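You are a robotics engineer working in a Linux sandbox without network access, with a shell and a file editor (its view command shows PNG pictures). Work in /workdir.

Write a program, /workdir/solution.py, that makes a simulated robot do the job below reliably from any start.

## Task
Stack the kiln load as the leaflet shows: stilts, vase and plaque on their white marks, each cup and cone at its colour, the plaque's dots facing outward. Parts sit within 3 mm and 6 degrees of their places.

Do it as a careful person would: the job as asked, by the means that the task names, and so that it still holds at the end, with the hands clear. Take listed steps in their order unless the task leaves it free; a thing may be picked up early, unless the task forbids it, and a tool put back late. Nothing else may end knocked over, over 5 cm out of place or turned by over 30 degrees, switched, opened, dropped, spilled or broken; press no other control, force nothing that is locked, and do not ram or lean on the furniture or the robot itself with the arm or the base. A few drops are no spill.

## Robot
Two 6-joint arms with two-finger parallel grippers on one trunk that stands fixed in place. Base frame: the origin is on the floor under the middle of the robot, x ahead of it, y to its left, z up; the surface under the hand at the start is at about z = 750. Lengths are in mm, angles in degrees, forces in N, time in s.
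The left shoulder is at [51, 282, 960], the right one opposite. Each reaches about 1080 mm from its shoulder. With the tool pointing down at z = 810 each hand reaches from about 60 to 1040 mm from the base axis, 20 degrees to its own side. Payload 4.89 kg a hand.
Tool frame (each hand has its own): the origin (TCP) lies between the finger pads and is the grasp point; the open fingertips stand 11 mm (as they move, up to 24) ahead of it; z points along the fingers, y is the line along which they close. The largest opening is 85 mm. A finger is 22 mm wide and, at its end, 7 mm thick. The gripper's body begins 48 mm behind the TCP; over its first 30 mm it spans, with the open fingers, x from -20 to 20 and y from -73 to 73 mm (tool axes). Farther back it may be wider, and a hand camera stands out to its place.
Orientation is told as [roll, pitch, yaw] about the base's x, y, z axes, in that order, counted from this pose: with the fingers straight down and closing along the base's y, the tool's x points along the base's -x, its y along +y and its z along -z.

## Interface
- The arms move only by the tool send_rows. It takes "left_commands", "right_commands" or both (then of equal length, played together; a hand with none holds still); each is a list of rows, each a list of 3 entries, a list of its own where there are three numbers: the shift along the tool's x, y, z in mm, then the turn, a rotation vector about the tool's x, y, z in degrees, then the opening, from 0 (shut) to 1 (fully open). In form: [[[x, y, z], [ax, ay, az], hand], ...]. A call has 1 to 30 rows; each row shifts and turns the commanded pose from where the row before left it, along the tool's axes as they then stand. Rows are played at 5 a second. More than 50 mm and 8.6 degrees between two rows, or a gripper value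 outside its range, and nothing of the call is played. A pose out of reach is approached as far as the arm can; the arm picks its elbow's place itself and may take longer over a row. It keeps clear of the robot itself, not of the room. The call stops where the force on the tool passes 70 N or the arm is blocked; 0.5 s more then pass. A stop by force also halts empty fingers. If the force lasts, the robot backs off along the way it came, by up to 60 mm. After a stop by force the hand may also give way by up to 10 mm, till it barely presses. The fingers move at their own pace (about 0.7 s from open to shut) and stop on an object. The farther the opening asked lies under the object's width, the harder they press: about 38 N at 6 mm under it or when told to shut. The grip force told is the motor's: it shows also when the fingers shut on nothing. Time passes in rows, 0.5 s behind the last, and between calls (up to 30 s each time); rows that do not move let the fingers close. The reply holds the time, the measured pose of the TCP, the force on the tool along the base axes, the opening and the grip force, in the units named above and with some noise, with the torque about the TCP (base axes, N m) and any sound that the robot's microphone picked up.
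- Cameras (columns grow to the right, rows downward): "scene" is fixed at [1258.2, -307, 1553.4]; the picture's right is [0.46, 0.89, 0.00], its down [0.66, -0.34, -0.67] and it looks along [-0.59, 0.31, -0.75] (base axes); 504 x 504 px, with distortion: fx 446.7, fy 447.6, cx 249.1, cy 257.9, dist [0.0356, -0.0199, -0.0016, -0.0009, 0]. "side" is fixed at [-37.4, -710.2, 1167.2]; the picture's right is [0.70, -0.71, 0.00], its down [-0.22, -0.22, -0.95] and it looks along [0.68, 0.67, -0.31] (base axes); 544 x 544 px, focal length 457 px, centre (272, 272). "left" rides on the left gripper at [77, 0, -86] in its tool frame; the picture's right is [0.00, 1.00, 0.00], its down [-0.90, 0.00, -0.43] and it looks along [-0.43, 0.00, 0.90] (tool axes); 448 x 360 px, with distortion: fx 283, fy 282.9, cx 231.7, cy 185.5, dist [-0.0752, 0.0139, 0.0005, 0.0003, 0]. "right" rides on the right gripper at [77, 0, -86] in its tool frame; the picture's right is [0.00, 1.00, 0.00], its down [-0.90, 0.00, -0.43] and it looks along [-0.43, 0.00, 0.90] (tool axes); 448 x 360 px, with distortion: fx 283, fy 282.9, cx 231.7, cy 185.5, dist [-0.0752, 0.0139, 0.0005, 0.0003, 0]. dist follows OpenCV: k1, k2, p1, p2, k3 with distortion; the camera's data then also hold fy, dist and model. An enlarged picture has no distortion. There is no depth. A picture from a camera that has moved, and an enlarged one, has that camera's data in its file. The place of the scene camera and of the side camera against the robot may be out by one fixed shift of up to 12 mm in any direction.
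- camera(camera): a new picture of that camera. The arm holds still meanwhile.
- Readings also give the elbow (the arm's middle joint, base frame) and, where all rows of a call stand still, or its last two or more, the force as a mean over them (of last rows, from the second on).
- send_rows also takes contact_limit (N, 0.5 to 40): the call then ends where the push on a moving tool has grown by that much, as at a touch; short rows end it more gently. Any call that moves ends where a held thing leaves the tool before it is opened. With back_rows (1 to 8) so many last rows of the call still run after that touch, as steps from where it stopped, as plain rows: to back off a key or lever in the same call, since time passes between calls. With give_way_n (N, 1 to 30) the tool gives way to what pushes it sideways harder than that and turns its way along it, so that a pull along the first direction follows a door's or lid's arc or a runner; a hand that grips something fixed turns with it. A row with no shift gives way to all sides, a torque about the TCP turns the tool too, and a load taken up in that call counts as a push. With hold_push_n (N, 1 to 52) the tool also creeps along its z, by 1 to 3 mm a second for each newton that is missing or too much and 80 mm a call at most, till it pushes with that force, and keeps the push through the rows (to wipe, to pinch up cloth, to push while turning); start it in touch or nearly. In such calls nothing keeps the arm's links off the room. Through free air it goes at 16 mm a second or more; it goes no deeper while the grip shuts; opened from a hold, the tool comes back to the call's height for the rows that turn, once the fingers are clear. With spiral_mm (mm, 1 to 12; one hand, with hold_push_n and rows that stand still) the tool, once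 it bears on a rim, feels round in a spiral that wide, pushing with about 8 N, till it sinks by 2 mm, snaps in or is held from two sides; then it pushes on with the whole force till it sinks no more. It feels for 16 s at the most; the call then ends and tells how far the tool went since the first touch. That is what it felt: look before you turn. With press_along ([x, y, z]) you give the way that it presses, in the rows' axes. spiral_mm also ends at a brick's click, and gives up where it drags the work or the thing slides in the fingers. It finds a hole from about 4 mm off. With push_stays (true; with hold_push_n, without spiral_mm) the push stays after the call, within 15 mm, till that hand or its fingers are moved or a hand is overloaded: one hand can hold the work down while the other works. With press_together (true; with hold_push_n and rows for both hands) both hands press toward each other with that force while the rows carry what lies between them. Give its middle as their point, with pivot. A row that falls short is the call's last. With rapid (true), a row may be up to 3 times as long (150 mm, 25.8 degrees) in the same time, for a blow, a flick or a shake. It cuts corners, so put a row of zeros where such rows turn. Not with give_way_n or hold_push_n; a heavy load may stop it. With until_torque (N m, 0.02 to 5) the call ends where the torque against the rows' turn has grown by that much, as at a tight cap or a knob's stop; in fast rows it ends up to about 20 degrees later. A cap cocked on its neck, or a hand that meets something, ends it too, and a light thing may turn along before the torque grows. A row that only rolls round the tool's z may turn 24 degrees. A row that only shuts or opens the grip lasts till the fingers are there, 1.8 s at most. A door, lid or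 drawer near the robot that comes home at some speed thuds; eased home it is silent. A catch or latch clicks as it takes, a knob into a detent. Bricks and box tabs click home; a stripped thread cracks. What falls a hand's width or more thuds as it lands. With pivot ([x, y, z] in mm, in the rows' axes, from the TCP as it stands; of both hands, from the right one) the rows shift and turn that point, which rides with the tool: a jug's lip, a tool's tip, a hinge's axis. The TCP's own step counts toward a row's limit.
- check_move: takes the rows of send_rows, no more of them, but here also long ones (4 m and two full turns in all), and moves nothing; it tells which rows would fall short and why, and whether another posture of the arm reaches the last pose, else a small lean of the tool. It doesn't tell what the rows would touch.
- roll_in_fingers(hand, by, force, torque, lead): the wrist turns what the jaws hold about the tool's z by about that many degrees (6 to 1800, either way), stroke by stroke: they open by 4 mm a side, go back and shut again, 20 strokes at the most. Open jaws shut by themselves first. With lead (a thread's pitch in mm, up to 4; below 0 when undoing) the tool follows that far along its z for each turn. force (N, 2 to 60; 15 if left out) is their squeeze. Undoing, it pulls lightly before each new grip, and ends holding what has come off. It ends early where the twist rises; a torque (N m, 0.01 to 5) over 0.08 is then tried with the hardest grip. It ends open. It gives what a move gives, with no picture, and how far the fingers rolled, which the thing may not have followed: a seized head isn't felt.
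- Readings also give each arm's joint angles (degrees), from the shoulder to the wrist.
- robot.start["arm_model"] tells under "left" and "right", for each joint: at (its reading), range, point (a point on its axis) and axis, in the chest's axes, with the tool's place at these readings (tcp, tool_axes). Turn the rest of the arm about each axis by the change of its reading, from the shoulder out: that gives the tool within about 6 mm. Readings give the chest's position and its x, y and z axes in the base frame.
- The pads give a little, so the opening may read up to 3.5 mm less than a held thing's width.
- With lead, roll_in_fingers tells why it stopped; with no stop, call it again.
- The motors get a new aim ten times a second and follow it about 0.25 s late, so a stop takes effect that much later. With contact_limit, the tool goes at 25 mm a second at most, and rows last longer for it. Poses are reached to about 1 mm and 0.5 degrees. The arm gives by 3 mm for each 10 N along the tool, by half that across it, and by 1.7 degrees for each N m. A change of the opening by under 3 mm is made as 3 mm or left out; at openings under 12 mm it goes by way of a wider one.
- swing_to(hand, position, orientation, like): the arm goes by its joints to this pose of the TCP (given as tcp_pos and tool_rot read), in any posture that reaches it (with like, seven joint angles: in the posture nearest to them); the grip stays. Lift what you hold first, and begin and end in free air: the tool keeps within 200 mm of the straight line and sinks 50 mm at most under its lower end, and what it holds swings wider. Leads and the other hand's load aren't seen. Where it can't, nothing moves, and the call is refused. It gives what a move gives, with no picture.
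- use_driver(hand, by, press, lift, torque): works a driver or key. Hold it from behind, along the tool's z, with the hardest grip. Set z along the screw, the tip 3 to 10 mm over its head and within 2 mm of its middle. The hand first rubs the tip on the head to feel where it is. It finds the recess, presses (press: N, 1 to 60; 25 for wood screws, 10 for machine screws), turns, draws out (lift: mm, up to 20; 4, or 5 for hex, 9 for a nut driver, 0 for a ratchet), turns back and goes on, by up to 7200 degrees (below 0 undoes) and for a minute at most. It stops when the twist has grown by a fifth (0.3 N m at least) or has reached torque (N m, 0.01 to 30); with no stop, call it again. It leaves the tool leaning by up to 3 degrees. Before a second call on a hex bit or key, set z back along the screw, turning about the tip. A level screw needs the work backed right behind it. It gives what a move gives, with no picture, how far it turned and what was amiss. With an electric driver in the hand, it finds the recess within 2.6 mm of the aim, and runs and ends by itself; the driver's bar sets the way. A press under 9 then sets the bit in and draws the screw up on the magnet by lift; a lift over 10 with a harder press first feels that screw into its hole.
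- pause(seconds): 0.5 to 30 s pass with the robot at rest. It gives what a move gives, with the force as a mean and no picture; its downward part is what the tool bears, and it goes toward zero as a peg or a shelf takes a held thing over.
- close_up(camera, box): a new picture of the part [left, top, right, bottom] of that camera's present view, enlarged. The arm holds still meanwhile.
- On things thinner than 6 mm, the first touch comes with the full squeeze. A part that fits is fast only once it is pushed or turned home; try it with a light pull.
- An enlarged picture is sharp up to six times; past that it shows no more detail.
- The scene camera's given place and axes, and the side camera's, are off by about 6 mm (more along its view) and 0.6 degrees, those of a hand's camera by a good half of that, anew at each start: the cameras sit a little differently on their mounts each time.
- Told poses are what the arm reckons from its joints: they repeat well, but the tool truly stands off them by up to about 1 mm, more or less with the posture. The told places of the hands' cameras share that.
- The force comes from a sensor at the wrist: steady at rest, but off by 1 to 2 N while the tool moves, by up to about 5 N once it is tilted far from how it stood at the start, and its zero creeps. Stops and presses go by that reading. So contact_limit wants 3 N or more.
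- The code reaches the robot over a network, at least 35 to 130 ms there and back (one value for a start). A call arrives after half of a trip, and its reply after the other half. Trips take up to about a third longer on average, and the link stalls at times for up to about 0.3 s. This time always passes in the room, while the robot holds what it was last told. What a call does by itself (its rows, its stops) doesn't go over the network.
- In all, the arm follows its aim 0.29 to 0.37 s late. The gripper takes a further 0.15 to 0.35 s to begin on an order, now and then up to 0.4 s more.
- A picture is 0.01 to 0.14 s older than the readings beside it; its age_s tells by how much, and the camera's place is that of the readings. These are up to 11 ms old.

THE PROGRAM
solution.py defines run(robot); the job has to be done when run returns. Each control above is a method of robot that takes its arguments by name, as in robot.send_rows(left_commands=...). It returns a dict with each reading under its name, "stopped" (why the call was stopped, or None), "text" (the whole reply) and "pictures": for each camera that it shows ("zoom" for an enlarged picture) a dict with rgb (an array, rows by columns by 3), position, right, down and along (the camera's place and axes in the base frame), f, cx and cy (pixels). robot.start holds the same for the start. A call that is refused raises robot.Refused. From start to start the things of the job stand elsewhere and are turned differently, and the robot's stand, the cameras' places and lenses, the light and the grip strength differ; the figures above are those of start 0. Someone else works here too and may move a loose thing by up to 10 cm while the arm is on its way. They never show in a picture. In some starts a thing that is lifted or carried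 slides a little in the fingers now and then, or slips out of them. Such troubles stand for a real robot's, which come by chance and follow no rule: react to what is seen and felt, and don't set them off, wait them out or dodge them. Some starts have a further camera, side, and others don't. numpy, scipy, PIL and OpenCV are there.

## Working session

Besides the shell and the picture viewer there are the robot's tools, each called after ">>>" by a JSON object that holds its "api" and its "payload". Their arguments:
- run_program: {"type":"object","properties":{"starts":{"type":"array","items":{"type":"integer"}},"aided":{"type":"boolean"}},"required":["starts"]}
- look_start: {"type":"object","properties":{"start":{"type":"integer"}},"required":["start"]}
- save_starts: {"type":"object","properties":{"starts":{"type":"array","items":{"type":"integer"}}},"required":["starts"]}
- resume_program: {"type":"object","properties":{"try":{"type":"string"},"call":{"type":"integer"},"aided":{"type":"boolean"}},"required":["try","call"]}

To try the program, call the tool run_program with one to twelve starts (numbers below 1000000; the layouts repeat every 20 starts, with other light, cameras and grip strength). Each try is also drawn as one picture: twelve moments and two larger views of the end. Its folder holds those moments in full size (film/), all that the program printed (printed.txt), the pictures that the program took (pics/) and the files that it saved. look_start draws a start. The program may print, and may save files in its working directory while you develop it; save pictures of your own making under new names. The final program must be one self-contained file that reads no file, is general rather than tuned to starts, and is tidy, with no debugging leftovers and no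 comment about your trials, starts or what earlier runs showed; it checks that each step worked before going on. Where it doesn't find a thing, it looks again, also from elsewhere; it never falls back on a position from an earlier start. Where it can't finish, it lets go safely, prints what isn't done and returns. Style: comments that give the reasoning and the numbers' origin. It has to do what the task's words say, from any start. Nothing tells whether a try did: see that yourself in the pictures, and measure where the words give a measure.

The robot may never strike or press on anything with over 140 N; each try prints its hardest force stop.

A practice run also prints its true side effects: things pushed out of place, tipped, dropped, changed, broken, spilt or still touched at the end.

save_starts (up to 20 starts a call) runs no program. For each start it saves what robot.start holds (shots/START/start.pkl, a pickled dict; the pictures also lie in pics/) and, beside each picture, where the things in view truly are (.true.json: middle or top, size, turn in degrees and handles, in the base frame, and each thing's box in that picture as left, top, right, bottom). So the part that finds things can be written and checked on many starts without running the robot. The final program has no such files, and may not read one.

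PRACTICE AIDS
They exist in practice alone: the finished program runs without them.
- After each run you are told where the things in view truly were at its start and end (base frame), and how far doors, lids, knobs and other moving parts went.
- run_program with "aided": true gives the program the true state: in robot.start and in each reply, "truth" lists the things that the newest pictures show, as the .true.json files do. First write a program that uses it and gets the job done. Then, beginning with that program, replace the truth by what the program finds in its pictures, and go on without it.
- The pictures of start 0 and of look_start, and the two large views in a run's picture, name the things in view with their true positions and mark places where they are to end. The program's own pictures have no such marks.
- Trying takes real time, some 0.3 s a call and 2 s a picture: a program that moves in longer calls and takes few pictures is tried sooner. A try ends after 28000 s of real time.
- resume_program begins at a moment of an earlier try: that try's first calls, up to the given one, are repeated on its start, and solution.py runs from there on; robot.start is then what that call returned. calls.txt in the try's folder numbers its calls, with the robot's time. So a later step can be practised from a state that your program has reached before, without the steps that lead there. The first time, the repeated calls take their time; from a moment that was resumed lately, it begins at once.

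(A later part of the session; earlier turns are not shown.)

```bash
cd /workdir && sed -n 1,470p src/70_job.py
```

```text
# ---------------------------------------------------------------------------------------
# What is where
# ---------------------------------------------------------------------------------------

class Part:
    """A part of the kit: what it looks like, and its pose when last seen."""

    def __init__(self, name, shape, colour=None):
        self.name, self.shape, self.colour = name, shape, colour
        self.at = None
        self.near = []     # points at which to look, once it is missed
        self.home = None   # a plate's pose on its stand
        self.place = None  # where it belongs, if other places are told from it

    def middle(self):
        return moved(self.at, self.shape.middle)

    def distance(self, other):
        return np.linalg.norm(self.middle() - other.middle())

    def miss(self):
        if self.at is not None:
            self.at, self.near = None, [self.middle()]


class Place:
    """A place in the load, told from the slab, the shelf or the plaque."""

    def __init__(self, shape, base, position, z, depth=0.0):
        self.shape, self.base, self.offset = shape, base, shift(*position, z)
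        self.depth = depth  # how far a peg, spigot or socket rim stands above the seat
        self.colour, self.part = None, None
        self.fillings = 0

    def goal(self):
        """Halfway between where its base has it and where that would, if placed exactly.

        So the errors of shelf, plaque and cone don't add up. 1 mm is half a socket's play.
        """
        at = self.base.at @ self.offset
        return shift(*np.clip((self.ideal() - at)[:2, 3] / 2, -1, 1)) @ at

    def ideal(self):
        return (self.base.place.ideal() if self.base.place else self.base.at) @ self.offset

    def error(self, at):
        """How far a pose is from this place, in mm and in degrees."""
        off = inverse(self.goal()) @ at
        spin = 0 if self.shape in ROUND else wrap(heading(off[:, 0]), HANDLING[self.shape].period)
        return np.linalg.norm(off[:3, 3]), max(abs(spin), lean(off))

    def accepts(self, at):
        """The task allows 3 mm and 6 degrees; first tries leave room for errors of sight."""
        share = min(0.6 + 0.1 * self.fillings, 0.95)
        if self.shape is PLAQUE:  # its error passes on to the cones, which add 0.6 mm
            share -= 0.2
        off, spin = self.error(at)
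        return off < 3 * share and spin < 6 * share


class Table:
    """The parts, the places that the leaflet gives them, and all else that is in the way."""

    def __init__(self):
        kit = [("stilt", STILT, "pale")] * 2 + [("tall prop", TALL_PROP, "pale")] * 3
        kit += [("short prop", SHORT_PROP, "terracotta")] * 3
        kit += [(f"{colour} cup", CUP, colour) for colour in ("pink", "blue")]
        kit += [(f"{colour} cone", CONE, colour) for colour in ("yellow", "pink", "green")]
        self.slab, self.rack = Part("slab", SLAB), Part("rack", RACK)
        self.shelf, self.plaque = Part("shelf", SHELF), Part("plaque", PLAQUE, "terracotta")
        self.parts = [Part(*entry) for entry in kit]
        self.parts += [Part("vase", VASE, "green"), self.plaque, self.shelf, Part("cover", COVER)]
        self.room = None  # where the leaflets (x) and the wall (y) begin

        # The leaflet's steps, in its order. The colours are read off the rings and the dots.
        slab, shelf = self.slab, self.shelf
        self.cups = [Place(CUP, slab, at, SLAB_TOP + STILT.height) for at in RINGS]
        self.cones = [Place(CONE, self.plaque, at, SOCKET_FLOOR, PLAQUE.height - SOCKET_FLOOR)
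                      for at in SOCKETS]
        self.steps = [
            [Place(STILT, slab, at, SLAB_TOP) for at in RINGS],
            self.cups,
            [Place(TALL_PROP, slab, at, SLAB_TOP, SLAB.height - SLAB_TOP) for at in POSTS],
            [Place(SHELF, slab, (0, 0), SLAB_TOP + TALL, SPIGOT)],
            [Place(VASE, shelf, VASE_MARK, PLATE_TOP),
             Place(PLAQUE, shelf, PLAQUE_MARK, PLATE_TOP)],
            self.cones,
            [Place(SHORT_PROP, shelf, at, PLATE_TOP, SPIGOT - PLATE_TOP) for at in POSTS],
            [Place(COVER, shelf, (0, 0), PLATE_TOP + SHORT, SPIGOT)]]
        self.places = sum(self.steps, [])
        for base in (shelf, self.plaque):
            base.place = next(place for place in self.places if place.shape is base.shape)

    def floor(self):
        """The slab, or the shelf once that is on: what the load is being built on."""
        return self.slab if self.shelf in self.loose() else self.shelf

    def loose(self):
        return [part for part in self.parts if all(place.part is not part for place in self.places)]

    def open_places(self):
        """The filled places that can be seen and reached from above."""
        places = []
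        for place in self.places:
            if place.part and place.shape in PLATES:  # it hides all that came before it
                places.clear()
            if place.part and place.shape is CUP:     # and a cup hides its stilt
                stilt = self.steps[0][self.cups.index(place)]
                places = [other for other in places if other is not stilt]
            if place.part and place.shape is not COVER:
                places.append(place)
        return places

    def bodies(self, *without):
        return ([(part.shape, part.at) for part in (self.slab, self.rack, *self.parts)
                 if part.at is not None and part not in without]
                + [(STAND, shift(z=-STAND.height) @ part.home) for part in self.parts
                   if part.home is not None])

    def obstacles(self, *without):
        ahead, left = self.room
        # The leaflets' tops are 270 mm above the table.
        room = Shape([box((ahead, 2000), (-2000, 2000), (0, TABLE + 275)),
                      box((-500, 2000), (left, 2000), (0, 3000))])
        return Obstacles(self.bodies(*without) + [(room, np.eye(4))])

    def ground(self, spot):
        """The height of the topmost surface on which a part can rest at a spot."""
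        heights = [TABLE]
        for shape, at in self.bodies():
            top = {SLAB: SLAB_TOP, SHELF: PLATE_TOP, COVER: PLATE_TOP, RACK: RACK_FLOOR}.get(shape)
            local = moved(inverse(at), (*spot, at[2, 3]))
            if top and (abs(local[:2]) < shape.points[:, :2].max(axis=0)).all():
                heights.append(at[2, 3] + top)
        return max(heights)

    def clearance(self, shape, at):
        """How far a body's lowest point is above the ground under its middle."""
        return moved(at, shape.points)[:, 2].min() - self.ground(moved(at, shape.middle)[:2])

    def settled(self, shape, at):
        """A sighted pose, set true if within 3 degrees of upright or 3 mm of the ground."""
        if lean(at) < 3:
            at = level(at)
        elif shape in (*ROUND, STILT):  # its turn about its own axis doesn't show: put x level
            at = at @ turn("z", heading(at[2, :2]) - 90)
        elif shape is CONE:             # of its three like faces, count the lowest as the front
            at = max((at @ turn("z", yaw) for yaw in (0, 120, 240)), key=lambda at: at[2, 1])
        above = self.clearance(shape, at)
        return shift(z=-above) @ at if abs(above) < 3 else at

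    def way_out(self, part):
        """The least level shift after which a part can rise past the plates, or None.

        A part that has rolled under a plate's edge would tip the plate over when lifted.
        """
        points = moved(shift(z=2) @ part.at, skin(part.shape, 6))
        plates = [other for other in self.parts if other.shape in PLATES and other is not part]
        rest = [other for other in (self.slab, self.rack, *self.parts) if other not in plates]
        high, low = self.obstacles(*rest), self.obstacles(part, *plates)
        least = min(low.gap(points), 0) - 1.5
        for reach, way in itertools.product(range(0, 121, 10), circle(1, 0, corners=12)):
            if high.gap(points + reach * way) > 8 and all(
                    low.gap(points + step * way) > least for step in range(0, reach + 1, 5)):
                return reach * way
        return np.zeros(3) if high.gap(points) > 2 else None

    def free_spots(self, part):
        """Spots on the table with much room around them and within easy reach, the best first."""
        spots = box(range(400, 860, 20), range(-460, 461, 20), [TABLE])
        room = self.obstacles(part).beside(spots).min(axis=1)
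        merit = np.minimum(room, 90) - np.linalg.norm(spots[:, :2] - (560, 0), axis=1) / 15
        merit[room < part.shape.radius + 5] = -np.inf
        best = []
        while len(best) < 6 and merit.max() > -np.inf:
            best.append(spots[merit.argmax()])
            merit[np.linalg.norm(spots - best[-1], axis=1) < 110] = -np.inf
        return [shift(*spot) for spot in best]

    def survey(self, views):
        """Views prepared for a search, without the colours of all that is known."""
        survey = Survey(views)
        for part in self.parts:
            if part.at is not None:
                survey.explain(part.colour or "pale", moved(part.at, part.shape.points))
            if part.at is not None and part.shape is SHELF:
                survey.explain("green", moved(part.at, circle(28, PLATE_TOP, *VASE_MARK)))
        for place, ring in zip(self.cups, RINGS):
            for colour in ("pale", place.colour):
                survey.explain(colour, moved(self.slab.at, circle(33, SLAB_TOP, *ring)))
        return survey

    def spots(self, survey, colour, height):
        """Patches of a colour on the table or the shelf, as points on the surface under them."""
        floors = [TABLE] + [TABLE + SLAB_TOP + TALL + PLATE_TOP] * (self.floor() is self.shelf)
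        return [np.r_[spot, self.ground(spot)] for floor in floors
                for spot in survey.spots(colour, floor + height)[:20]
                if spot[0] < self.room[0] - 5 and spot[1] < self.room[1] - 10
                and self.ground(spot) >= floor - 3]

    def find_flat_things(self, views):
        """Find the plates on their stands, and the rack in which some cones wait."""
        for part in (*(part for part in self.parts if part.shape in PLATES), self.rack):
            z = TABLE + (0 if part is self.rack else STAND.height)
            at, _ = find_flat(views, part.shape, z, [at for _, at in self.bodies()])
            at, quality = fit(views, part.shape, [at, at @ turn("z", 180)], (4, 4, 0, 0, 0, 4))
            debug(f"found {part.name} {quality:.2f} at {at[:3, 3].round()}")
            if quality > 0.25:
                part.at, part.home = at, None if part is self.rack else at

    def find_upright(self, views):
        """Find the parts that stand as they should. True ones score over 0.6, others 0.5."""
        survey, sightings = self.survey(views), []
        for shape, colour in dict.fromkeys((p.shape, p.colour) for p in self.parts if p.at is None):
            for foot in self.spots(survey, colour, 0.75 * shape.height):
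                _, at = survey.guesses(colour, shape, all_around(shape, [UPRIGHT]), foot, 24)[0]
                sightings.append((*survey.confirm(colour, shape, at, self.bodies()), shape, colour))
        for at, score, shape, colour in sorted(sightings, key=lambda sighting: -sighting[1]):
            part = next((p for p in self.parts if (p.shape, p.colour) == (shape, colour)
                         and p.at is None), None)
            if part and score > 0.58 and not self.taken(moved(at, shape.middle)):
                part.at = at
                debug(f"found {part.name} {score:.2f} at {at[:3, 3].round()}")

    def taken(self, point):
        """Whether a known thing has its middle about here."""
        return any(np.linalg.norm(point - moved(at, shape.middle)) < 12
                   for shape, at in self.bodies() if shape not in (STAND, RACK))

    def find_plate(self, part, views):
        """Find a plate that has fallen or been moved: first near where it was, then anywhere."""
        others = self.bodies()
        known = [at for shape, at in others if shape in (SLAB, *PLATES)]
        anywhere, _ = find_flat(views, part.shape, TABLE + STAND.height, known)
        for point in part.near + [anywhere[:3, 3]]:
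            near = facing_most(views, point, 4)
            found = sorted(fallen_plate(near[0], part.shape, point), key=lambda guess: -guess[0])
            guesses = [at for _, at in found if not self.taken(moved(at, part.shape.middle))][:12]
            at, _ = fit(near, part.shape, guesses, (8, 8, 14, 9, 9, 4), others)
            ends = [at, at @ turn("z", 180)]
            at, quality = fit(near, part.shape, ends, (3, 3, 4, 3, 3, 2), others)
            debug(f"NOTE plate {part.name} q={quality:.2f} at {at[:3, 3]} lean {lean(at):.0f}")
            if quality > 0.45 and not self.taken(moved(at, part.shape.middle)):
                part.at = at
                return

    def leads(self, part, views):
        """Points at which a missing part may be, however it lies, the likeliest first."""
        survey = self.survey(views)
        attitudes = list(all_around(part.shape, sum(RESTS[part.shape], [])))
        feet = [foot for height in (12, 0.75 * part.shape.height)
                for foot in self.spots(survey, part.colour, height)[:8]]
        guesses = [survey.guesses(part.colour, part.shape, attitudes, foot, 24)[0] for foot in feet]
        guesses.sort(key=lambda guess: -guess[0])
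        debug("   leads", [(round(float(s), 2), moved(at, part.shape.middle).round()) for s, at in guesses[:4]])
        rings = [place.goal()[:3, 3] for place in self.steps[0]
                 if part.shape is STILT and not place.part]
        return ([moved(at, part.shape.middle) for score, at in guesses[:4] if score > 0.15]
                + part.near + rings)

    def sightings(self, part, point, views):
        """The poses at which close views of a point show a part beyond doubt."""
        shape, survey, others = part.shape, self.survey(views), self.bodies()
        # It may rest in any way, on the ground or propped on something.
        tilts = [np.eye(4)] + [turn(axis, angle) for axis in "xy" for angle in (-18, 18)]
        foot = *point[:2], max(self.ground(point[:2]) - 32, TABLE)
        found = survey.guesses(part.colour, shape, all_around(shape, sum(RESTS[shape], []), tilts),
                               foot, 18, range(0, 37, 6))
        guesses = [at for rank, (_, at) in enumerate(found) if rank < 30 or lean(at) < 1]
        at, _ = fit(views, shape, guesses, (3, 3, 4, 9, 9, 9), others)
        # Outlines look much the same end for end, so each half turn is tried too, about
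        # the middle of the whole and about that of its main piece.
        ends = [at] + [at @ shift(z=z) @ turn(axis, 180) @ shift(z=-z) for axis in "xyz"
                       for z in {shape.middle[2], shape.pieces[0][:, 2].max() / 2}]
        if shape is CUP:
            ends = [end for end in ends if survey.mouth_first(part.colour, end)] or ends
        fits = [fit(views, shape, end, (2, 2, 2, 3, 3, 3), others) for end in ends]
        scores = [(quality, survey.likeness(part.colour, shape, at, np.zeros((1, 3)))[0], at)
                  for at, quality in fits]
        # Of two that look alike, the one that rests on the ground is meant.
        quality, likeness, at = max(scores, key=lambda score: score[0] + score[1] / 2
                                    - abs(self.clearance(shape, score[2])) / 200)
        debug(f"NOTE studied {part.name} q={quality:.2f} like {likeness:.2f} middle {moved(at, shape.middle)} lean {lean(at):.0f}")
        # Chance matches stay under 0.45 in both. Against a ground of the part's own colour
        # the likeness is low, and the edges have to be the clearer for it.
        if quality > 0.4 and likeness > 0.1 and quality + likeness / 2 > 0.75:
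            yield plaque_end(views, at, others) if shape is PLAQUE else at
        # On its white ring a stilt doesn't stand out at all; the bare ring scores 0.25.
        for place in self.steps[0]:
            if shape is STILT and np.linalg.norm((place.goal()[:3, 3] - point)[:2]) < 30:
                at, quality = fit(views, STILT, place.goal(), (15, 15, 0, 0, 0, 0), others)
                debug(f"NOTE on ring q={quality:.2f} at {at[:3, 3]}")
                if quality > 0.5:
                    yield at


# ---------------------------------------------------------------------------------------
# The job
# ---------------------------------------------------------------------------------------

# What a hand holds: `at` is the part's pose in the tool frame.
Hold = collections.namedtuple("Hold", "arm part grasp at")


def around(shape, at, margin):
    """Points that frame a body with a margin."""
    return (moved(at, skin(shape, 12))[:, None] + box(*[(-margin, margin)] * 3)).reshape(-1, 3)


class Job:
    def __init__(self, robot):
        self.arms = [Arm(robot, "left"), Arm(robot, "right")]
        self.table = Table()
        self.hold, self.ready = None, False
        self.sweep_yaws = itertools.cycle((0, 30, -30))

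    # ---- moving ----

    def overhead(self, arm, target):
        """The way up, and across to above a pose, that clears everything near it."""
        def at_height(top):
            return [arm.within_reach(shift(z=top - end[2, 3]) @ end) for end in (arm.aim, target)]

        top = max(arm.aim[2, 3], target[2, 3])
        if not self.table.room:
            return at_height(max(top, TABLE + 150))
        carried = self.hold if self.hold and self.hold.arm is arm else None
        obstacles = self.table.obstacles(self.hold and self.hold.part)
        for _ in range(2):  # higher up the reach is less, so the way is checked once more
            rise = 0
            for tool in arm.route(*at_height(top), 30):
                points = hand_points(tool, max(arm.grip, arm.opening))
                if carried:  # it may slide down by about a pad's length without falling
                    points = np.vstack([points, moved(shift(z=-20) @ tool @ carried.at,
                                                      skin(carried.part.shape, 10))])
                rise = max(rise, obstacles.rise(points, 25) + 15)
            top += min(rise, max(0, TABLE + 400 - top))
        return at_height(top)

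    def travel(self, arm, target):
        arm.move(*self.overhead(arm, target), target)

    def park(self, arm):
        home = hand_pose(np.multiply(REST, (1, arm.sign, 1)), pitch=10)
        if not np.allclose(arm.aim, home, atol=2):
            self.travel(arm, home)

    def use(self, arm):
        """One arm works at a time; the other waits in front of its own shoulder."""
        for other in self.arms:
            if other is not arm:
                self.park(other)

    # ---- looking ----

    def sweep(self):
        """Wide views of the whole table from above the leaflets, from a new side each time."""
        views, yaw = [], next(self.sweep_yaws)
        for arm in self.arms:
            self.use(arm)
            for x, y, pitch in ((430, 380, 10), (600, 380, 10), (750, 380, 0),
                                (750, 130, 0), (600, 130, 10), (430, 130, 10)):
                self.travel(arm, hand_pose((x, y * arm.sign, 1110), yaw, pitch))
                views.append(arm.look())
            if arm.wood is None:
                arm.wood = commonest_chroma(views[-6:])
        return views

    def circle_around(self, arm, points, stations):
        """Enlarged views of some points from several (height above the lowest, yaw, pitch)."""
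        self.use(arm)
        middle, obstacles, views = points.mean(axis=0), self.table.obstacles(), []
        for height, yaw, pitch in stations:
            # Where there is no room, the hand leans less, then rises, then turns less.
            lowest = points[:, 2].min() + height
            options = (arm.facing(middle, lowest + rise, -yaw * arm.sign * share, less)
                       for share in (1, 0.5, 0) for rise in range(0, 161, 40)
                       for less in range(pitch, -41, -5))
            tool = next((tool for tool in options if effort(arm, tool, OPEN, obstacles, 0) < 11
                         and obstacles.rise(hand_points(tool, OPEN), 25) < -15), None)
            if tool is not None:
                self.travel(arm, tool)
                views.append(arm.look(points))
        return views

    def set_up(self):
        """Find the slab and the room's limits, calibrate both cameras, then find the parts."""
        table, views = self.table, self.sweep()
        slab, score = find_flat(views, SLAB, TABLE)
        debug(f"found slab {score:.2f}")
        if score < 0.5:  # the slab scores about 0.8, the plates 0.4
            raise Trouble("the slab was not found")
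        table.room = room_limits(views, slab)
        self.arms[0].wall = table.room[1]
        table.slab.at, seen = slab, []
        for arm in reversed(self.arms):
            close = self.circle_around(arm, around(SLAB, slab, 8),
                                       ((280, 0, 10), (170, 80, 5), (220, 40, -15),
                                        (170, 0, 0), (200, -40, 20), (170, -80, 5)))
            arm.align(close)
            at, scatter = calibrate(arm, close, slab)
            debug(f"{arm.side} camera calibrated; its views agree within {scatter:.1f} mm")
            if scatter > 2.5:
                raise Trouble(f"the {arm.side} camera's views of the slab disagree")
            seen.append(at)
        # The arms' reckonings differ by up to 2 mm; both are shifted to agree on the slab.
        difference = untwist(inverse(seen[0]) @ seen[1])
        if np.linalg.norm(difference) > 8:
            raise Trouble("the two hands' cameras disagree about the slab")
        slab = seen[0] @ twist(difference / 2)
        slab[2, 3] = TABLE
        for arm, at in zip(reversed(self.arms), seen):
            arm.offset = shift(*(slab - at)[:3, 3])
            arm.aim = arm.offset @ arm.aim
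        table.slab.at = slab
        marks = [moved(slab, circle(29.5, SLAB_TOP, *at)) for at in RINGS]
        for place, colour in zip(table.cups, read_colours(close[0], marks, ("pink", "blue"))):
            place.colour = colour
        table.find_flat_things(views)
        table.find_upright(views)
        self.ready = True
        self.search(views)

    def study(self, part, point):
        """Look at a point from three sides; say if the part is there, and note how it lies."""
        reach = part.shape.radius + 25
        views = self.circle_around(self.arms[int(point[1] < 0)],
                                   point + box((-reach, reach), (-reach, reach), (-10, 10)),
                                   ((130, 0, 0), (130, 70, 0), (130, -70, 0)))
        for at in self.table.sightings(part, point, views) if views else ():
            if not self.table.taken(moved(at, part.shape.middle)):
                if part.shape is STILT and lean(at) < 3:
                    at = at @ spikes_turn(views[0], at)
                part.at = self.table.settled(part.shape, at)
                return True
        return False

    def search(self, views):
        """Follow the leads in wide views to each part that is missing."""
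        for part in reversed(self.table.parts):  # the plates first: they hide other things
            if part.at is None and part.shape in PLATES:
                self.table.find_plate(part, views)
            elif part.at is None:
                tried = []
                for point in self.table.leads(part, views):
                    if all(np.linalg.norm(point - other) > 20 for other in tried):
                        tried.append(point)
                        if self.study(part, point):
                            break

    def read_dots(self):
        """Read the colour of the dot on the plaque's front under each socket."""
        plaque = self.table.plaque.at
        views = self.circle_around(self.arms[1], around(PLAQUE, plaque, 10),
                                   [(100, heading(plaque[:3, 1]), -20)])
        if not views:
            raise Trouble("the camera has no room in front of the plaque's dots")
        dots = [moved(plaque @ shift(x, -15, 7) @ ON_SIDE, circle(2.5, 0)) for x, _ in SOCKETS]
        colours = read_colours(views[0], dots, ("yellow", "pink", "green"))
        for place, colour in zip(self.table.cones, colours):
            place.colour = colour
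        debug("dots", [place.colour for place in self.table.cones])

    def measure(self, arm, part):
        """Look closely at a resting part and note where it is."""
        view = arm.look(around(part.shape, part.at, 14))
        others, middle = self.table.bodies(part), shift(*moved(part.at, part.shape.middle))
        # Wide views don't tell how a cone is turned, or the plaque's front from its back.
```

```bash
cd /workdir && sed -n 471,925p src/70_job.py
```

```text
        upright = lean(part.at) < 5
        turns = {CONE: (0, 15, -15, 30, -30, 45, -45, 60), PLAQUE: (0, 180)}.get(part.shape, [0])
        guesses = [middle @ turn("z", yaw) @ inverse(middle) @ part.at
                   for yaw in (turns if upright else [0])]
        on_end = part.shape in (*ROUND, STILT) and abs(part.at[2, 2]) > 0.99
        swivel = 0 if on_end else 4 if part.shape in PLATES else 8
        at, quality = fit([view], part.shape, guesses, (6, 6, 0, 0, 0, swivel), others)
        if part.shape is STILT and upright:
            spin = wrap(heading(spikes_turn(view, at)[:, 0]), 120)
            at, quality = fit([view], STILT, at @ turn("z", spin), (1, 1, 0, 0, 0, 3), others)
        debug(f"   measured {part.name} q={quality:.2f} moved {untwist(inverse(part.at) @ at).round(1)}")
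        if quality < SEEN:
            part.miss()
            raise Trouble(f"the {part.name} is not where it was")
        part.at = plaque_end([view], at, others) if part.shape is PLAQUE else at

    def look_in_hand(self):
        """Measure how the held part lies in the fingers: it may have slid or swung."""
        arm, part, grasp, held = self.hold
        if arm.opening < grasp.width - 6:
            raise Trouble(f"the {part.name} has left the fingers")
        at = arm.tool @ held
        view = arm.look(np.vstack([around(part.shape, at, 10),
                                   around(part.shape, shift(z=-20) @ at, 5)]))
        at, others = view.tool @ held, self.table.bodies(part)
        # A frame between the pads, with its z as nearly downward as they allow.
        pads = view.tool @ shift(z=12) @ turn("y", heading(-view.tool[2, [2, 0]]))
        guesses = [pads @ shift(z=slide) @ turn("y", swing) @ inverse(pads) @ at
                   for slide in range(0, 31, 6) for swing in (0, -8, 8, -16, 16)]
        # One view hardly tells a slide from a shift sideways, but weight only pulls down:
        # a shift is believed only where it explains the picture clearly better.
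        spin = 0 if part.shape in ROUND else 2
        (at, quality), (other, rival) = (
            fit([view], part.shape, guesses, (sideways, 1, 3.5, 0.5, 4.5, spin), others, pads)
            for sideways in (0, 4))
        debug(f"   in hand q={quality:.2f} rival {rival:.2f} open {arm.opening} change",
              untwist(inverse(pads) @ at @ inverse(view.tool @ held) @ pads).round(1))
        if rival > quality + 0.12:
            at, quality = other, rival
            debug("NOTE rival", untwist(inverse(pads) @ at @ inverse(view.tool @ held) @ pads).round(1))
        if quality < SEEN:
            raise Trouble(f"the {part.name} lies askew in the fingers")
        self.hold = Hold(arm, part, grasp, inverse(view.tool) @ at)

    def sight(self, place):
        """Where a place is, as the carrying hand's camera shows its base from here."""
        arm, part, _, held = self.hold
        base = place.base
        if part.shape not in PLATES:  # a plate hides all that is under it
            view = arm.look(around(base.shape, base.at, 8))
            others = self.table.bodies(part, base) + [(part.shape, view.tool @ held)]
            at, quality = fit([view], base.shape, base.at, (3, 3, 0, 0, 0, 2), others)
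            debug(f"   base q={quality:.2f} moved {untwist(inverse(base.at) @ at).round(1)}")
            if quality < SEEN:
                raise Trouble(f"the {base.name} is not where it was")
            if base is not self.table.plaque:
                return at @ inverse(base.at) @ place.goal()
            base.at = at  # the plaque is light enough to be nudged by a cone
        return place.goal()

    def inspect(self):
        """Check from three sides the placed parts that lie open; what is off counts as loose."""
        table = self.table
        floor, places = table.floor(), table.open_places()
        if not places:
            return
        tier = moved(floor.at, box((-108, 108), (-78, 78), (0, 100)))
        views = self.circle_around(self.arms[1], tier, ((200, 0, -10), (200, 70, 0), (200, -70, 0)))
        for place in places:
            part = place.part
            play = 4, 4, 0, 0, 0, 0 if part.shape in ROUND else 5
            at, quality = fit(views, part.shape, part.at, play, table.bodies(part))
            if quality < 0.4 or place.base.at is None:
                debug(f"NOTE   inspected {part.name} q={quality:.2f}")
                part.miss()
                place.part = None
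            else:
                debug(f"   inspected {part.name} q={quality:.2f} off %.1f spin %.1f" % place.error(at), (at - place.goal())[:2, 3])
                part.at = at
                place.part = part if part.shape in PLATES or place.accepts(at) else None

    # ---- handling ----

    def plan(self, part, goals):
        """The easiest (arm, grasp, goal, way out) from where a part is to some goals, or None."""
        obstacles, way_out = self.table.obstacles(part), self.table.way_out(part)
        if way_out is None:
            return None
        ways = [(grasp.penalty + (180 - lean(part.at @ grasp.tool)) / 8, grasp)
                for grasp in grasps(part.shape) if not grasp.grounded or lean(part.at) > 60]
        ways.sort(key=lambda way: way[0])
        least, best, known = np.inf, None, {}
        for (floor, grasp), arm in itertools.product(ways, self.arms):
            if floor > least:
                break
            tool = part.at @ grasp.tool
            cost = grasp.penalty + effort(arm, tool, grasp.opening, obstacles, 60)
            if way_out.any() and cost < least:
                cost += effort(arm, shift(*way_out) @ tool, grasp.width, obstacles, 60) / 10
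            if cost > least or cost == np.inf:
                continue
            cost += np.linalg.norm(untwist(inverse(arm.aim) @ tool)[3:]) / 120
            for goal in goals:
                key = arm, grasp.width, *(goal @ grasp.tool * (50, 50, 50, 1)).round().ravel()
                if key not in known:
                    known[key] = effort(arm, goal @ grasp.tool, grasp.width + 9, obstacles, 60)
                if cost + known[key] < least:
                    least, best = cost + known[key], (arm, grasp, goal, way_out)
        debug(best and f"   plan {best[0].side} cost {least:.1f} lean {180 - lean(part.at @ best[1].tool):.0f}"
                       f" to {180 - lean(best[2] @ best[1].tool):.0f} open {best[1].opening}")
        return best

    def pick(self, part, goals):
        """Take a part in hand; return the goal chosen for it, or None if none can be reached."""
        lift = HANDLING[part.shape].lift

        def above(share):  # half up and half back along the fingers keeps the part in view
            return shift(z=share * lift / 2) @ part.at @ grasp.tool @ shift(z=-share * lift / 2)

        for _ in range(4):
            plan = self.plan(part, goals)
            if not plan:
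                return None
            arm, grasp, goal, way_out = plan
            self.use(arm)
            arm.grip, arm.purpose = grasp.opening, part.at @ grasp.tool
            self.travel(arm, above(1))
            self.measure(arm, part)
            off = untwist(inverse(arm.aim) @ above(1))
            if np.linalg.norm(off[:3]) < 4 and np.linalg.norm(off[3:]) < 5:
                break
        else:
            raise Trouble(f"the {part.name} is found in a new place at each look")
        arm.move(above(0.75))
        if arm.feel(above(0), 5, 5):
            part.miss()
            arm.fail(f"the fingers met something on the way down to the {part.name}")
        if grasp.grounded:
            arm.feel(shift(z=-6) @ arm.aim, 1, 4)
        arm.set_grip(0)
        if abs(arm.opening - grasp.width) > 4:
            found = arm.opening
            arm.set_grip(grasp.opening)
            part.miss()
            arm.fail(f"the fingers closed to {found:.0f} mm at the {part.name}")
        # The fingers have centred the part between them.
        view = arm.look(around(part.shape, part.at, 10))
        held = inverse(view.tool) @ part.at
        centred = view.tool @ shift(y=(inverse(grasp.tool) - held)[1, 3]) @ held
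        play = 2, 2, 0, 0, 0, 0 if part.shape in ROUND else 3
        at, quality = fit([view], part.shape, centred, play, self.table.bodies(part))
        self.hold = Hold(arm, part, grasp, inverse(view.tool) @ (at if quality > SEEN else centred))
        for place in self.table.places:
            if place.part is part:
                place.part = None
        debug(f"   gripped q={quality:.2f} opening {arm.opening} force {arm.force} moved {untwist(inverse(centred) @ at).round(1)}")
        if way_out.any() and arm.feel(shift(*way_out[:2], 1) @ arm.aim, 5, 8):
            self.release(arm.tool @ self.hold.at)
            arm.fail(f"the {part.name} is caught under a plate")
        debug(f"NOTE drawn out by {way_out}" if way_out.any() else "")
        return goal

    def holding_at(self, goal):
        """The tool pose that has the held part at a goal, as it now lies in the fingers."""
        _, part, grasp, held = self.hold
        tool = goal @ inverse(held)
        # It was planned with room to spare; this allows for the margins in the hand's model.
        if self.table.obstacles(part).gap(hand_points(shift(z=5) @ tool, grasp.width)) < -2:
            raise Trouble(f"the {part.name} has swung too far in the fingers")
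        return tool

    def lower(self, goal, place=None):
        """Carry the held part to a pose and set it down there, by sight and by touch."""
        arm, part = self.hold[:2]
        arm.purpose = goal @ self.hold.grasp.tool
        depth = place.depth if place else 0
        spin = inverse(place.goal()) @ goal if place else None
        # A part that only has to be set right isn't lifted to where it could fall far.
        near = np.linalg.norm(untwist(inverse(part.at) @ goal)) < 10
        hover = depth + (8 if near else 18)
        if near:
            arm.move(shift(z=hover) @ arm.aim)
        else:
            arm.move(*self.overhead(arm, shift(z=hover) @ goal @ inverse(self.hold.at)))
        self.look_in_hand()
        # A miss leaves the part on a rim; later tries go 1.2 mm to each side of the sighting.
        for nudge in [np.zeros(3)] * 2 + list(circle(1.2, 0, corners=4)):
            arm.feel(shift(z=hover) @ self.holding_at(goal), 5, 5)
            self.look_in_hand()
            if place:
                goal = self.sight(place) @ spin
            tool = shift(*nudge) @ self.holding_at(goal)
            touched = (arm.feel(shift(z=depth + 5) @ tool, 3, 5)
                       or arm.feel(shift(z=-8) @ tool, 1.5, 5))
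            if part.shape in PLATES:  # on a spigot it would tip in the fingers before it is felt
                self.look_in_hand()
            at = arm.tool @ self.hold.at
            x, y, z = (at - goal)[:3, 3]
            debug(f"   down touched {touched} off {np.r_[x, y, z, untwist(inverse(goal) @ at)[3:]].round(1)} force {arm.force}")
            # The lowest rim to be caught on is a peg's top, 6.5 mm above the seat.
            seated = -4 < z < 2.5 and np.hypot(x, y) < 2 and lean(inverse(goal) @ at) < 3
            if (touched and seated) or (not place and z < 5):
                self.release(goal)
                return
            arm.move(shift(z=max(5, hover - z)) @ arm.aim)
        arm.fail(f"the {part.name} does not go down onto its seat")

    def release(self, at):
        arm, part, grasp, _ = self.hold
        # Opened in one go, the squeezed pads may flick a light part aside by 2 or 3 mm.
        arm.set_grip(max(arm.opening, grasp.width) + 1)
        arm.set_grip(grasp.opening if part.shape in PLATES else grasp.width + 9)
        for place in self.table.places:  # cones ride along in the plaque
            if place.part and place.base is part:
                place.part.at = at @ inverse(part.at) @ place.part.at
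        self.hold, part.at = None, at
        lift = shift(z=HANDLING[part.shape].lift / 2)
        arm.move(lift @ arm.aim @ inverse(lift))
        if turns_to_right(part.shape, at) == 0:
            self.measure(arm, part)
        else:  # on its side it may roll or settle
            part.miss()
            if not self.study(part, part.near[0]):
                raise Trouble(f"the {part.name} did not stay where it was put")

    def handy(self, part, at, obstacles):
        """Whether a part at some pose could easily be taken, and be turned nearer to upright."""
        return any(effort(arm, at @ grasp.tool, grasp.opening, obstacles, 60) < 16
                   for grasp in righting_grasps(part.shape, turns_to_right(part.shape, at))
                   for arm in self.arms)

    def set_aside(self, part):
        """Put a part on a free spot, a quarter turn nearer to upright if the hand has room."""
        shape, obstacles = part.shape, self.table.obstacles(part)
        turns, spots = turns_to_right(shape, part.at), self.table.free_spots(part)
        for rests in RESTS[shape][max(turns - 1, 0):turns + 1]:
            goals = [spot @ resting(shape, turn("z", yaw) @ rest)
                     for spot in spots for rest in rests for yaw in range(0, 360, 30)]
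            # A round part that is laid down may have any side up.
            spins = range(0, 360, 30) if shape in (*ROUND, STILT) and rests[0] is ON_SIDE else [0]
            goal = self.pick(part, [goal @ turn("z", spin) for goal in goals
                                    if self.handy(part, goal, obstacles) for spin in spins])
            if goal is not None:
                debug(f"NOTE sets aside {part.name} to {goal[:3, 3]} lean {lean(goal):.0f}")
                self.lower(goal)
                return True
        return shape is CONE and turns > 0 and self.drag(part)

    def plan_drag(self, part):
        """The shortest slide, then turn, that brings a lying cone to where it can be pinched.

        Returns the arm and its tool poses in the frame of the cone as it lies, or None.
        """
        table, middle = self.table, shift(*part.middle())
        # 5 mm apart, the tips bear on its faces 4 mm under the ridge, over the centre of mass.
        astride = [pinch((0, 5, 18), 90 * sign, 90 * sign, 0, 5) for sign in (1, -1)]
        obstacles, ground = table.obstacles(part), table.ground(middle[:2, 3])
        # The cone itself is low enough to pass under a plate on its stand.
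        low = table.obstacles(part, *(other for other in table.loose() if other.shape in PLATES))

        def placed(x, y, yaw):
            return middle @ shift(x, y) @ turn("z", yaw) @ inverse(middle) @ part.at

        def clear(path):
            return all(low.gap(moved(shift(z=2) @ at, skin(CONE, 6))) > -1.5
                       and abs(table.ground(moved(at, CONE.middle)[:2]) - ground) < 1
                       for at in reversed(path))

        slides = {(x, y): [placed(x * share, y * share, 0)
                           for share in np.linspace(0, 1, 2 + int(np.hypot(x, y) / 5))]
                  for x, y in itertools.product(range(-150, 151, 10), repeat=2)}
        moves = [(*end, yaw) for end, path in slides.items() if clear(path)
                 for yaw in range(-180, 181, 15)]
        for x, y, yaw in sorted(moves, key=np.linalg.norm):
            spin = [placed(x, y, yaw * share) for share in np.linspace(0, 1, 1 + abs(yaw) // 5)]
            if not (clear(spin[::3]) and self.handy(part, spin[-1], obstacles)):
                continue
            path = slides[x, y] + spin[1:]
            for arm, grip in itertools.product(self.arms, astride):
                if all(effort(arm, at @ grip, 5, obstacles, 40) < np.inf for at in path):
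                    return arm, [inverse(part.at) @ at @ grip for at in path]
        return None

    def drag(self, part):
        """Slide a lying cone into the open, the fingertips astride its ridge."""
        plan = self.plan_drag(part)
        if not plan:
            return False
        arm, path = plan
        debug(f"NOTE drags {untwist(part.at @ path[-1] @ inverse(part.at @ path[0]))[5]} to {(part.at @ path[-1])[:3, 3]} with {arm.side}")
        self.use(arm)
        arm.grip = 40
        self.travel(arm, shift(z=40) @ part.at @ path[0])
        self.measure(arm, part)
        tools = [part.at @ step for step in path]
        arm.set_grip(5)
        if not arm.feel(shift(z=6) @ tools[0], 5, 5):
            arm.feel(shift(z=-5) @ tools[0], 1.5, 4)
        touch = shift(z=(arm.aim - tools[0])[2, 3])
        arm.play([touch @ tool for tool in tools], hold_push_n=6)
        arm.aim = arm.tool
        arm.set_grip(20)
        part.at = tools[-1] @ inverse(path[0])
        part.miss()
        arm.move(shift(z=30) @ arm.aim)
        if not self.study(part, part.near[0]):
            raise Trouble(f"the {part.name} did not slide as planned")
        return True

    def make_way(self, part, place):
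        """Clear the load of a stray part, or else move the wanted part or a neighbour of it."""
        table = self.table
        loose = [other for other in table.loose() if other is not part and other.at is not None]
        small = [other for other in loose if other.shape not in PLATES]
        strays = [other for other in small
                  if np.linalg.norm((other.middle() - place.goal()[:3, 3])[:2]) < 80
                  and table.ground(other.middle()[:2]) > TABLE + RACK_FLOOR]
        # The last resorts are a waiting plate, and then the parts that are already placed.
        waiting = [other for other in loose if other.shape in PLATES]
        placed = [other.part for other in table.open_places() if other.shape not in (*PLATES, CONE)]
        neighbours = [other for group, reach in ((small, 130), (waiting, 180), (placed, 130))
                      for other in sorted(group, key=part.distance) if part.distance(other) < reach]
        if not any(map(self.set_aside, strays + [part] * (part.shape not in PLATES) + neighbours)):
            raise Trouble(f"no hand has room to take the {part.name}")

    def fill(self, place):
        """Bring a fitting part to a place."""
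        if place.shape is CONE and place.colour is None:
            self.read_dots()
        kind = [part for part in self.table.loose()
                if part.shape is place.shape and place.colour in (None, part.colour)]
        if all(part.at is None for part in kind):
            raise Trouble(f"the {kind[0].name} was not found")
        part = min((part for part in kind if part.at is not None),
                   key=lambda part: np.linalg.norm(part.middle() - place.goal()[:3, 3]))
        debug(part.name)
        if place.accepts(part.at):  # it fell right, or was hidden for a while
            place.part = part
            return
        if place.fillings >= 6:
            raise Trouble(f"the {part.name} does not stay in its place")
        period = HANDLING[part.shape].period
        goals = [place.goal() @ turn("z", yaw) for yaw in range(0, 360, period)]
        for _ in range(6):
            goal = None if turns_to_right(part.shape, part.at) else self.pick(part, goals)
            if goal is not None:
                break
            self.make_way(part, place)
        else:
            raise Trouble(f"no hand has room to take the {part.name} to its place")
        self.lower(goal, place)
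        place.fillings += 1
        debug("   rests off %.1f spin %.1f" % place.error(part.at), (part.at - place.goal())[:2, 3])
        # A plate that is down on its props is located by their spigots.
        if part.shape in PLATES or place.accepts(part.at):
            place.part = part

    def stack(self):
        """Work through the leaflet; a step is done once it and all before it pass inspection."""
        due = []
        for step in self.table.steps:
            due += step
            while not all(place.part for place in due):
                self.fill(next(place for place in due if not place.part))
                if all(place.part for place in due):
                    self.inspect()

    # ---- when things go wrong ----

    def let_go(self):
        """Empty the hand: by touch alone, as it isn't known how the part lies in it."""
        if not self.hold:
            return
        arm, part, grasp, held = self.hold
        if arm.opening > grasp.width - 6:
            attitude, obstacles = pose((arm.tool @ held)[:3, :3]), self.table.obstacles(part)
            goals = [spot @ resting(part.shape, turn("z", yaw) @ attitude)
                     for spot in self.table.free_spots(part) for yaw in range(0, 360, 30)]
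            if part.shape in PLATES or not goals:  # back to where it came from
                goals = [part.at]
            tool = min((shift(z=30) @ goal @ inverse(held) for goal in goals),
                       key=lambda tool: effort(arm, tool, grasp.opening, obstacles, 60))
            self.travel(arm, shift(z=20) @ tool)
            arm.feel(shift(z=-35) @ tool, 3, 5)
        arm.set_grip(grasp.opening)
        part.at, self.hold = arm.tool @ held, None
        part.miss()
        part.near[0][2] = self.table.ground(part.near[0][:2]) + 10

    def recover(self):
        """Look over the table again: what else has moved, and where is what is missed?"""
        self.let_go()
        table, views = self.table, self.sweep()
        survey = Survey(views)
        for part in table.loose():
            if part.at is not None:
                others = table.bodies(part)
                if part.colour:
                    at, score = survey.confirm(part.colour, part.shape, part.at, others)
                else:
                    at, score = fit(views, part.shape, part.at, (4, 4, 0, 0, 0, 3), others)
                debug(f"      confirm {part.name} {score:.2f}")
                if score < 0.5 or np.linalg.norm((at - part.at)[:3, 3]) > 5:
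                    part.miss()
        for place in table.places:
            if place.shape in PLATES and not place.part and self.fetch_back(place, views):
                views = self.sweep()
        self.inspect()
        self.search(views)

    def fetch_back(self, place, views):
        """Take a fallen plate back to its stand, so that what it hit can be seen and mended."""
        plate = next(part for part in self.table.parts if part.shape is place.shape)
        if plate.at is not None:
            return False
        self.table.find_plate(plate, views)
        if plate.at is None:
            raise Trouble(f"the {plate.name} was not found")
        if plate.home is None or np.linalg.norm((plate.at - plate.home)[:3, 3]) < 60:
            return False
        if place.base.at is not None and place.accepts(plate.at):
            place.part = plate
            return False
        if self.pick(plate, [plate.home]) is None:
            raise Trouble(f"no hand has room to take the {plate.name}")
        self.lower(plate.home)
        return True

    def run(self):
        """Stack the load; give up after eight fresh looks that have brought it no further."""
        fewest, looks = len(self.table.parts), 0
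        while looks < 8:
            try:
                self.recover() if self.ready else self.set_up()
                self.stack()
                break
            except SETBACKS as trouble:
                debug(__import__("traceback").format_exc() if not isinstance(trouble, Trouble) else "")
                print(f"TROUBLE Looking again, because {trouble}.")
            left = len(self.table.loose())
            fewest, looks = min(left, fewest), 1 if left < fewest else looks + 1
        for finish in (self.let_go, *(functools.partial(self.park, arm) for arm in self.arms)):
            try:
                finish()
            except SETBACKS as trouble:
                print(f"While clearing away, {trouble}.")
        left = [part.name for part in self.table.loose()]
        print(f"Not in place: {', '.join(left)}." if left else "The load is stacked.")


def run(robot):
    Job(robot).run()
```

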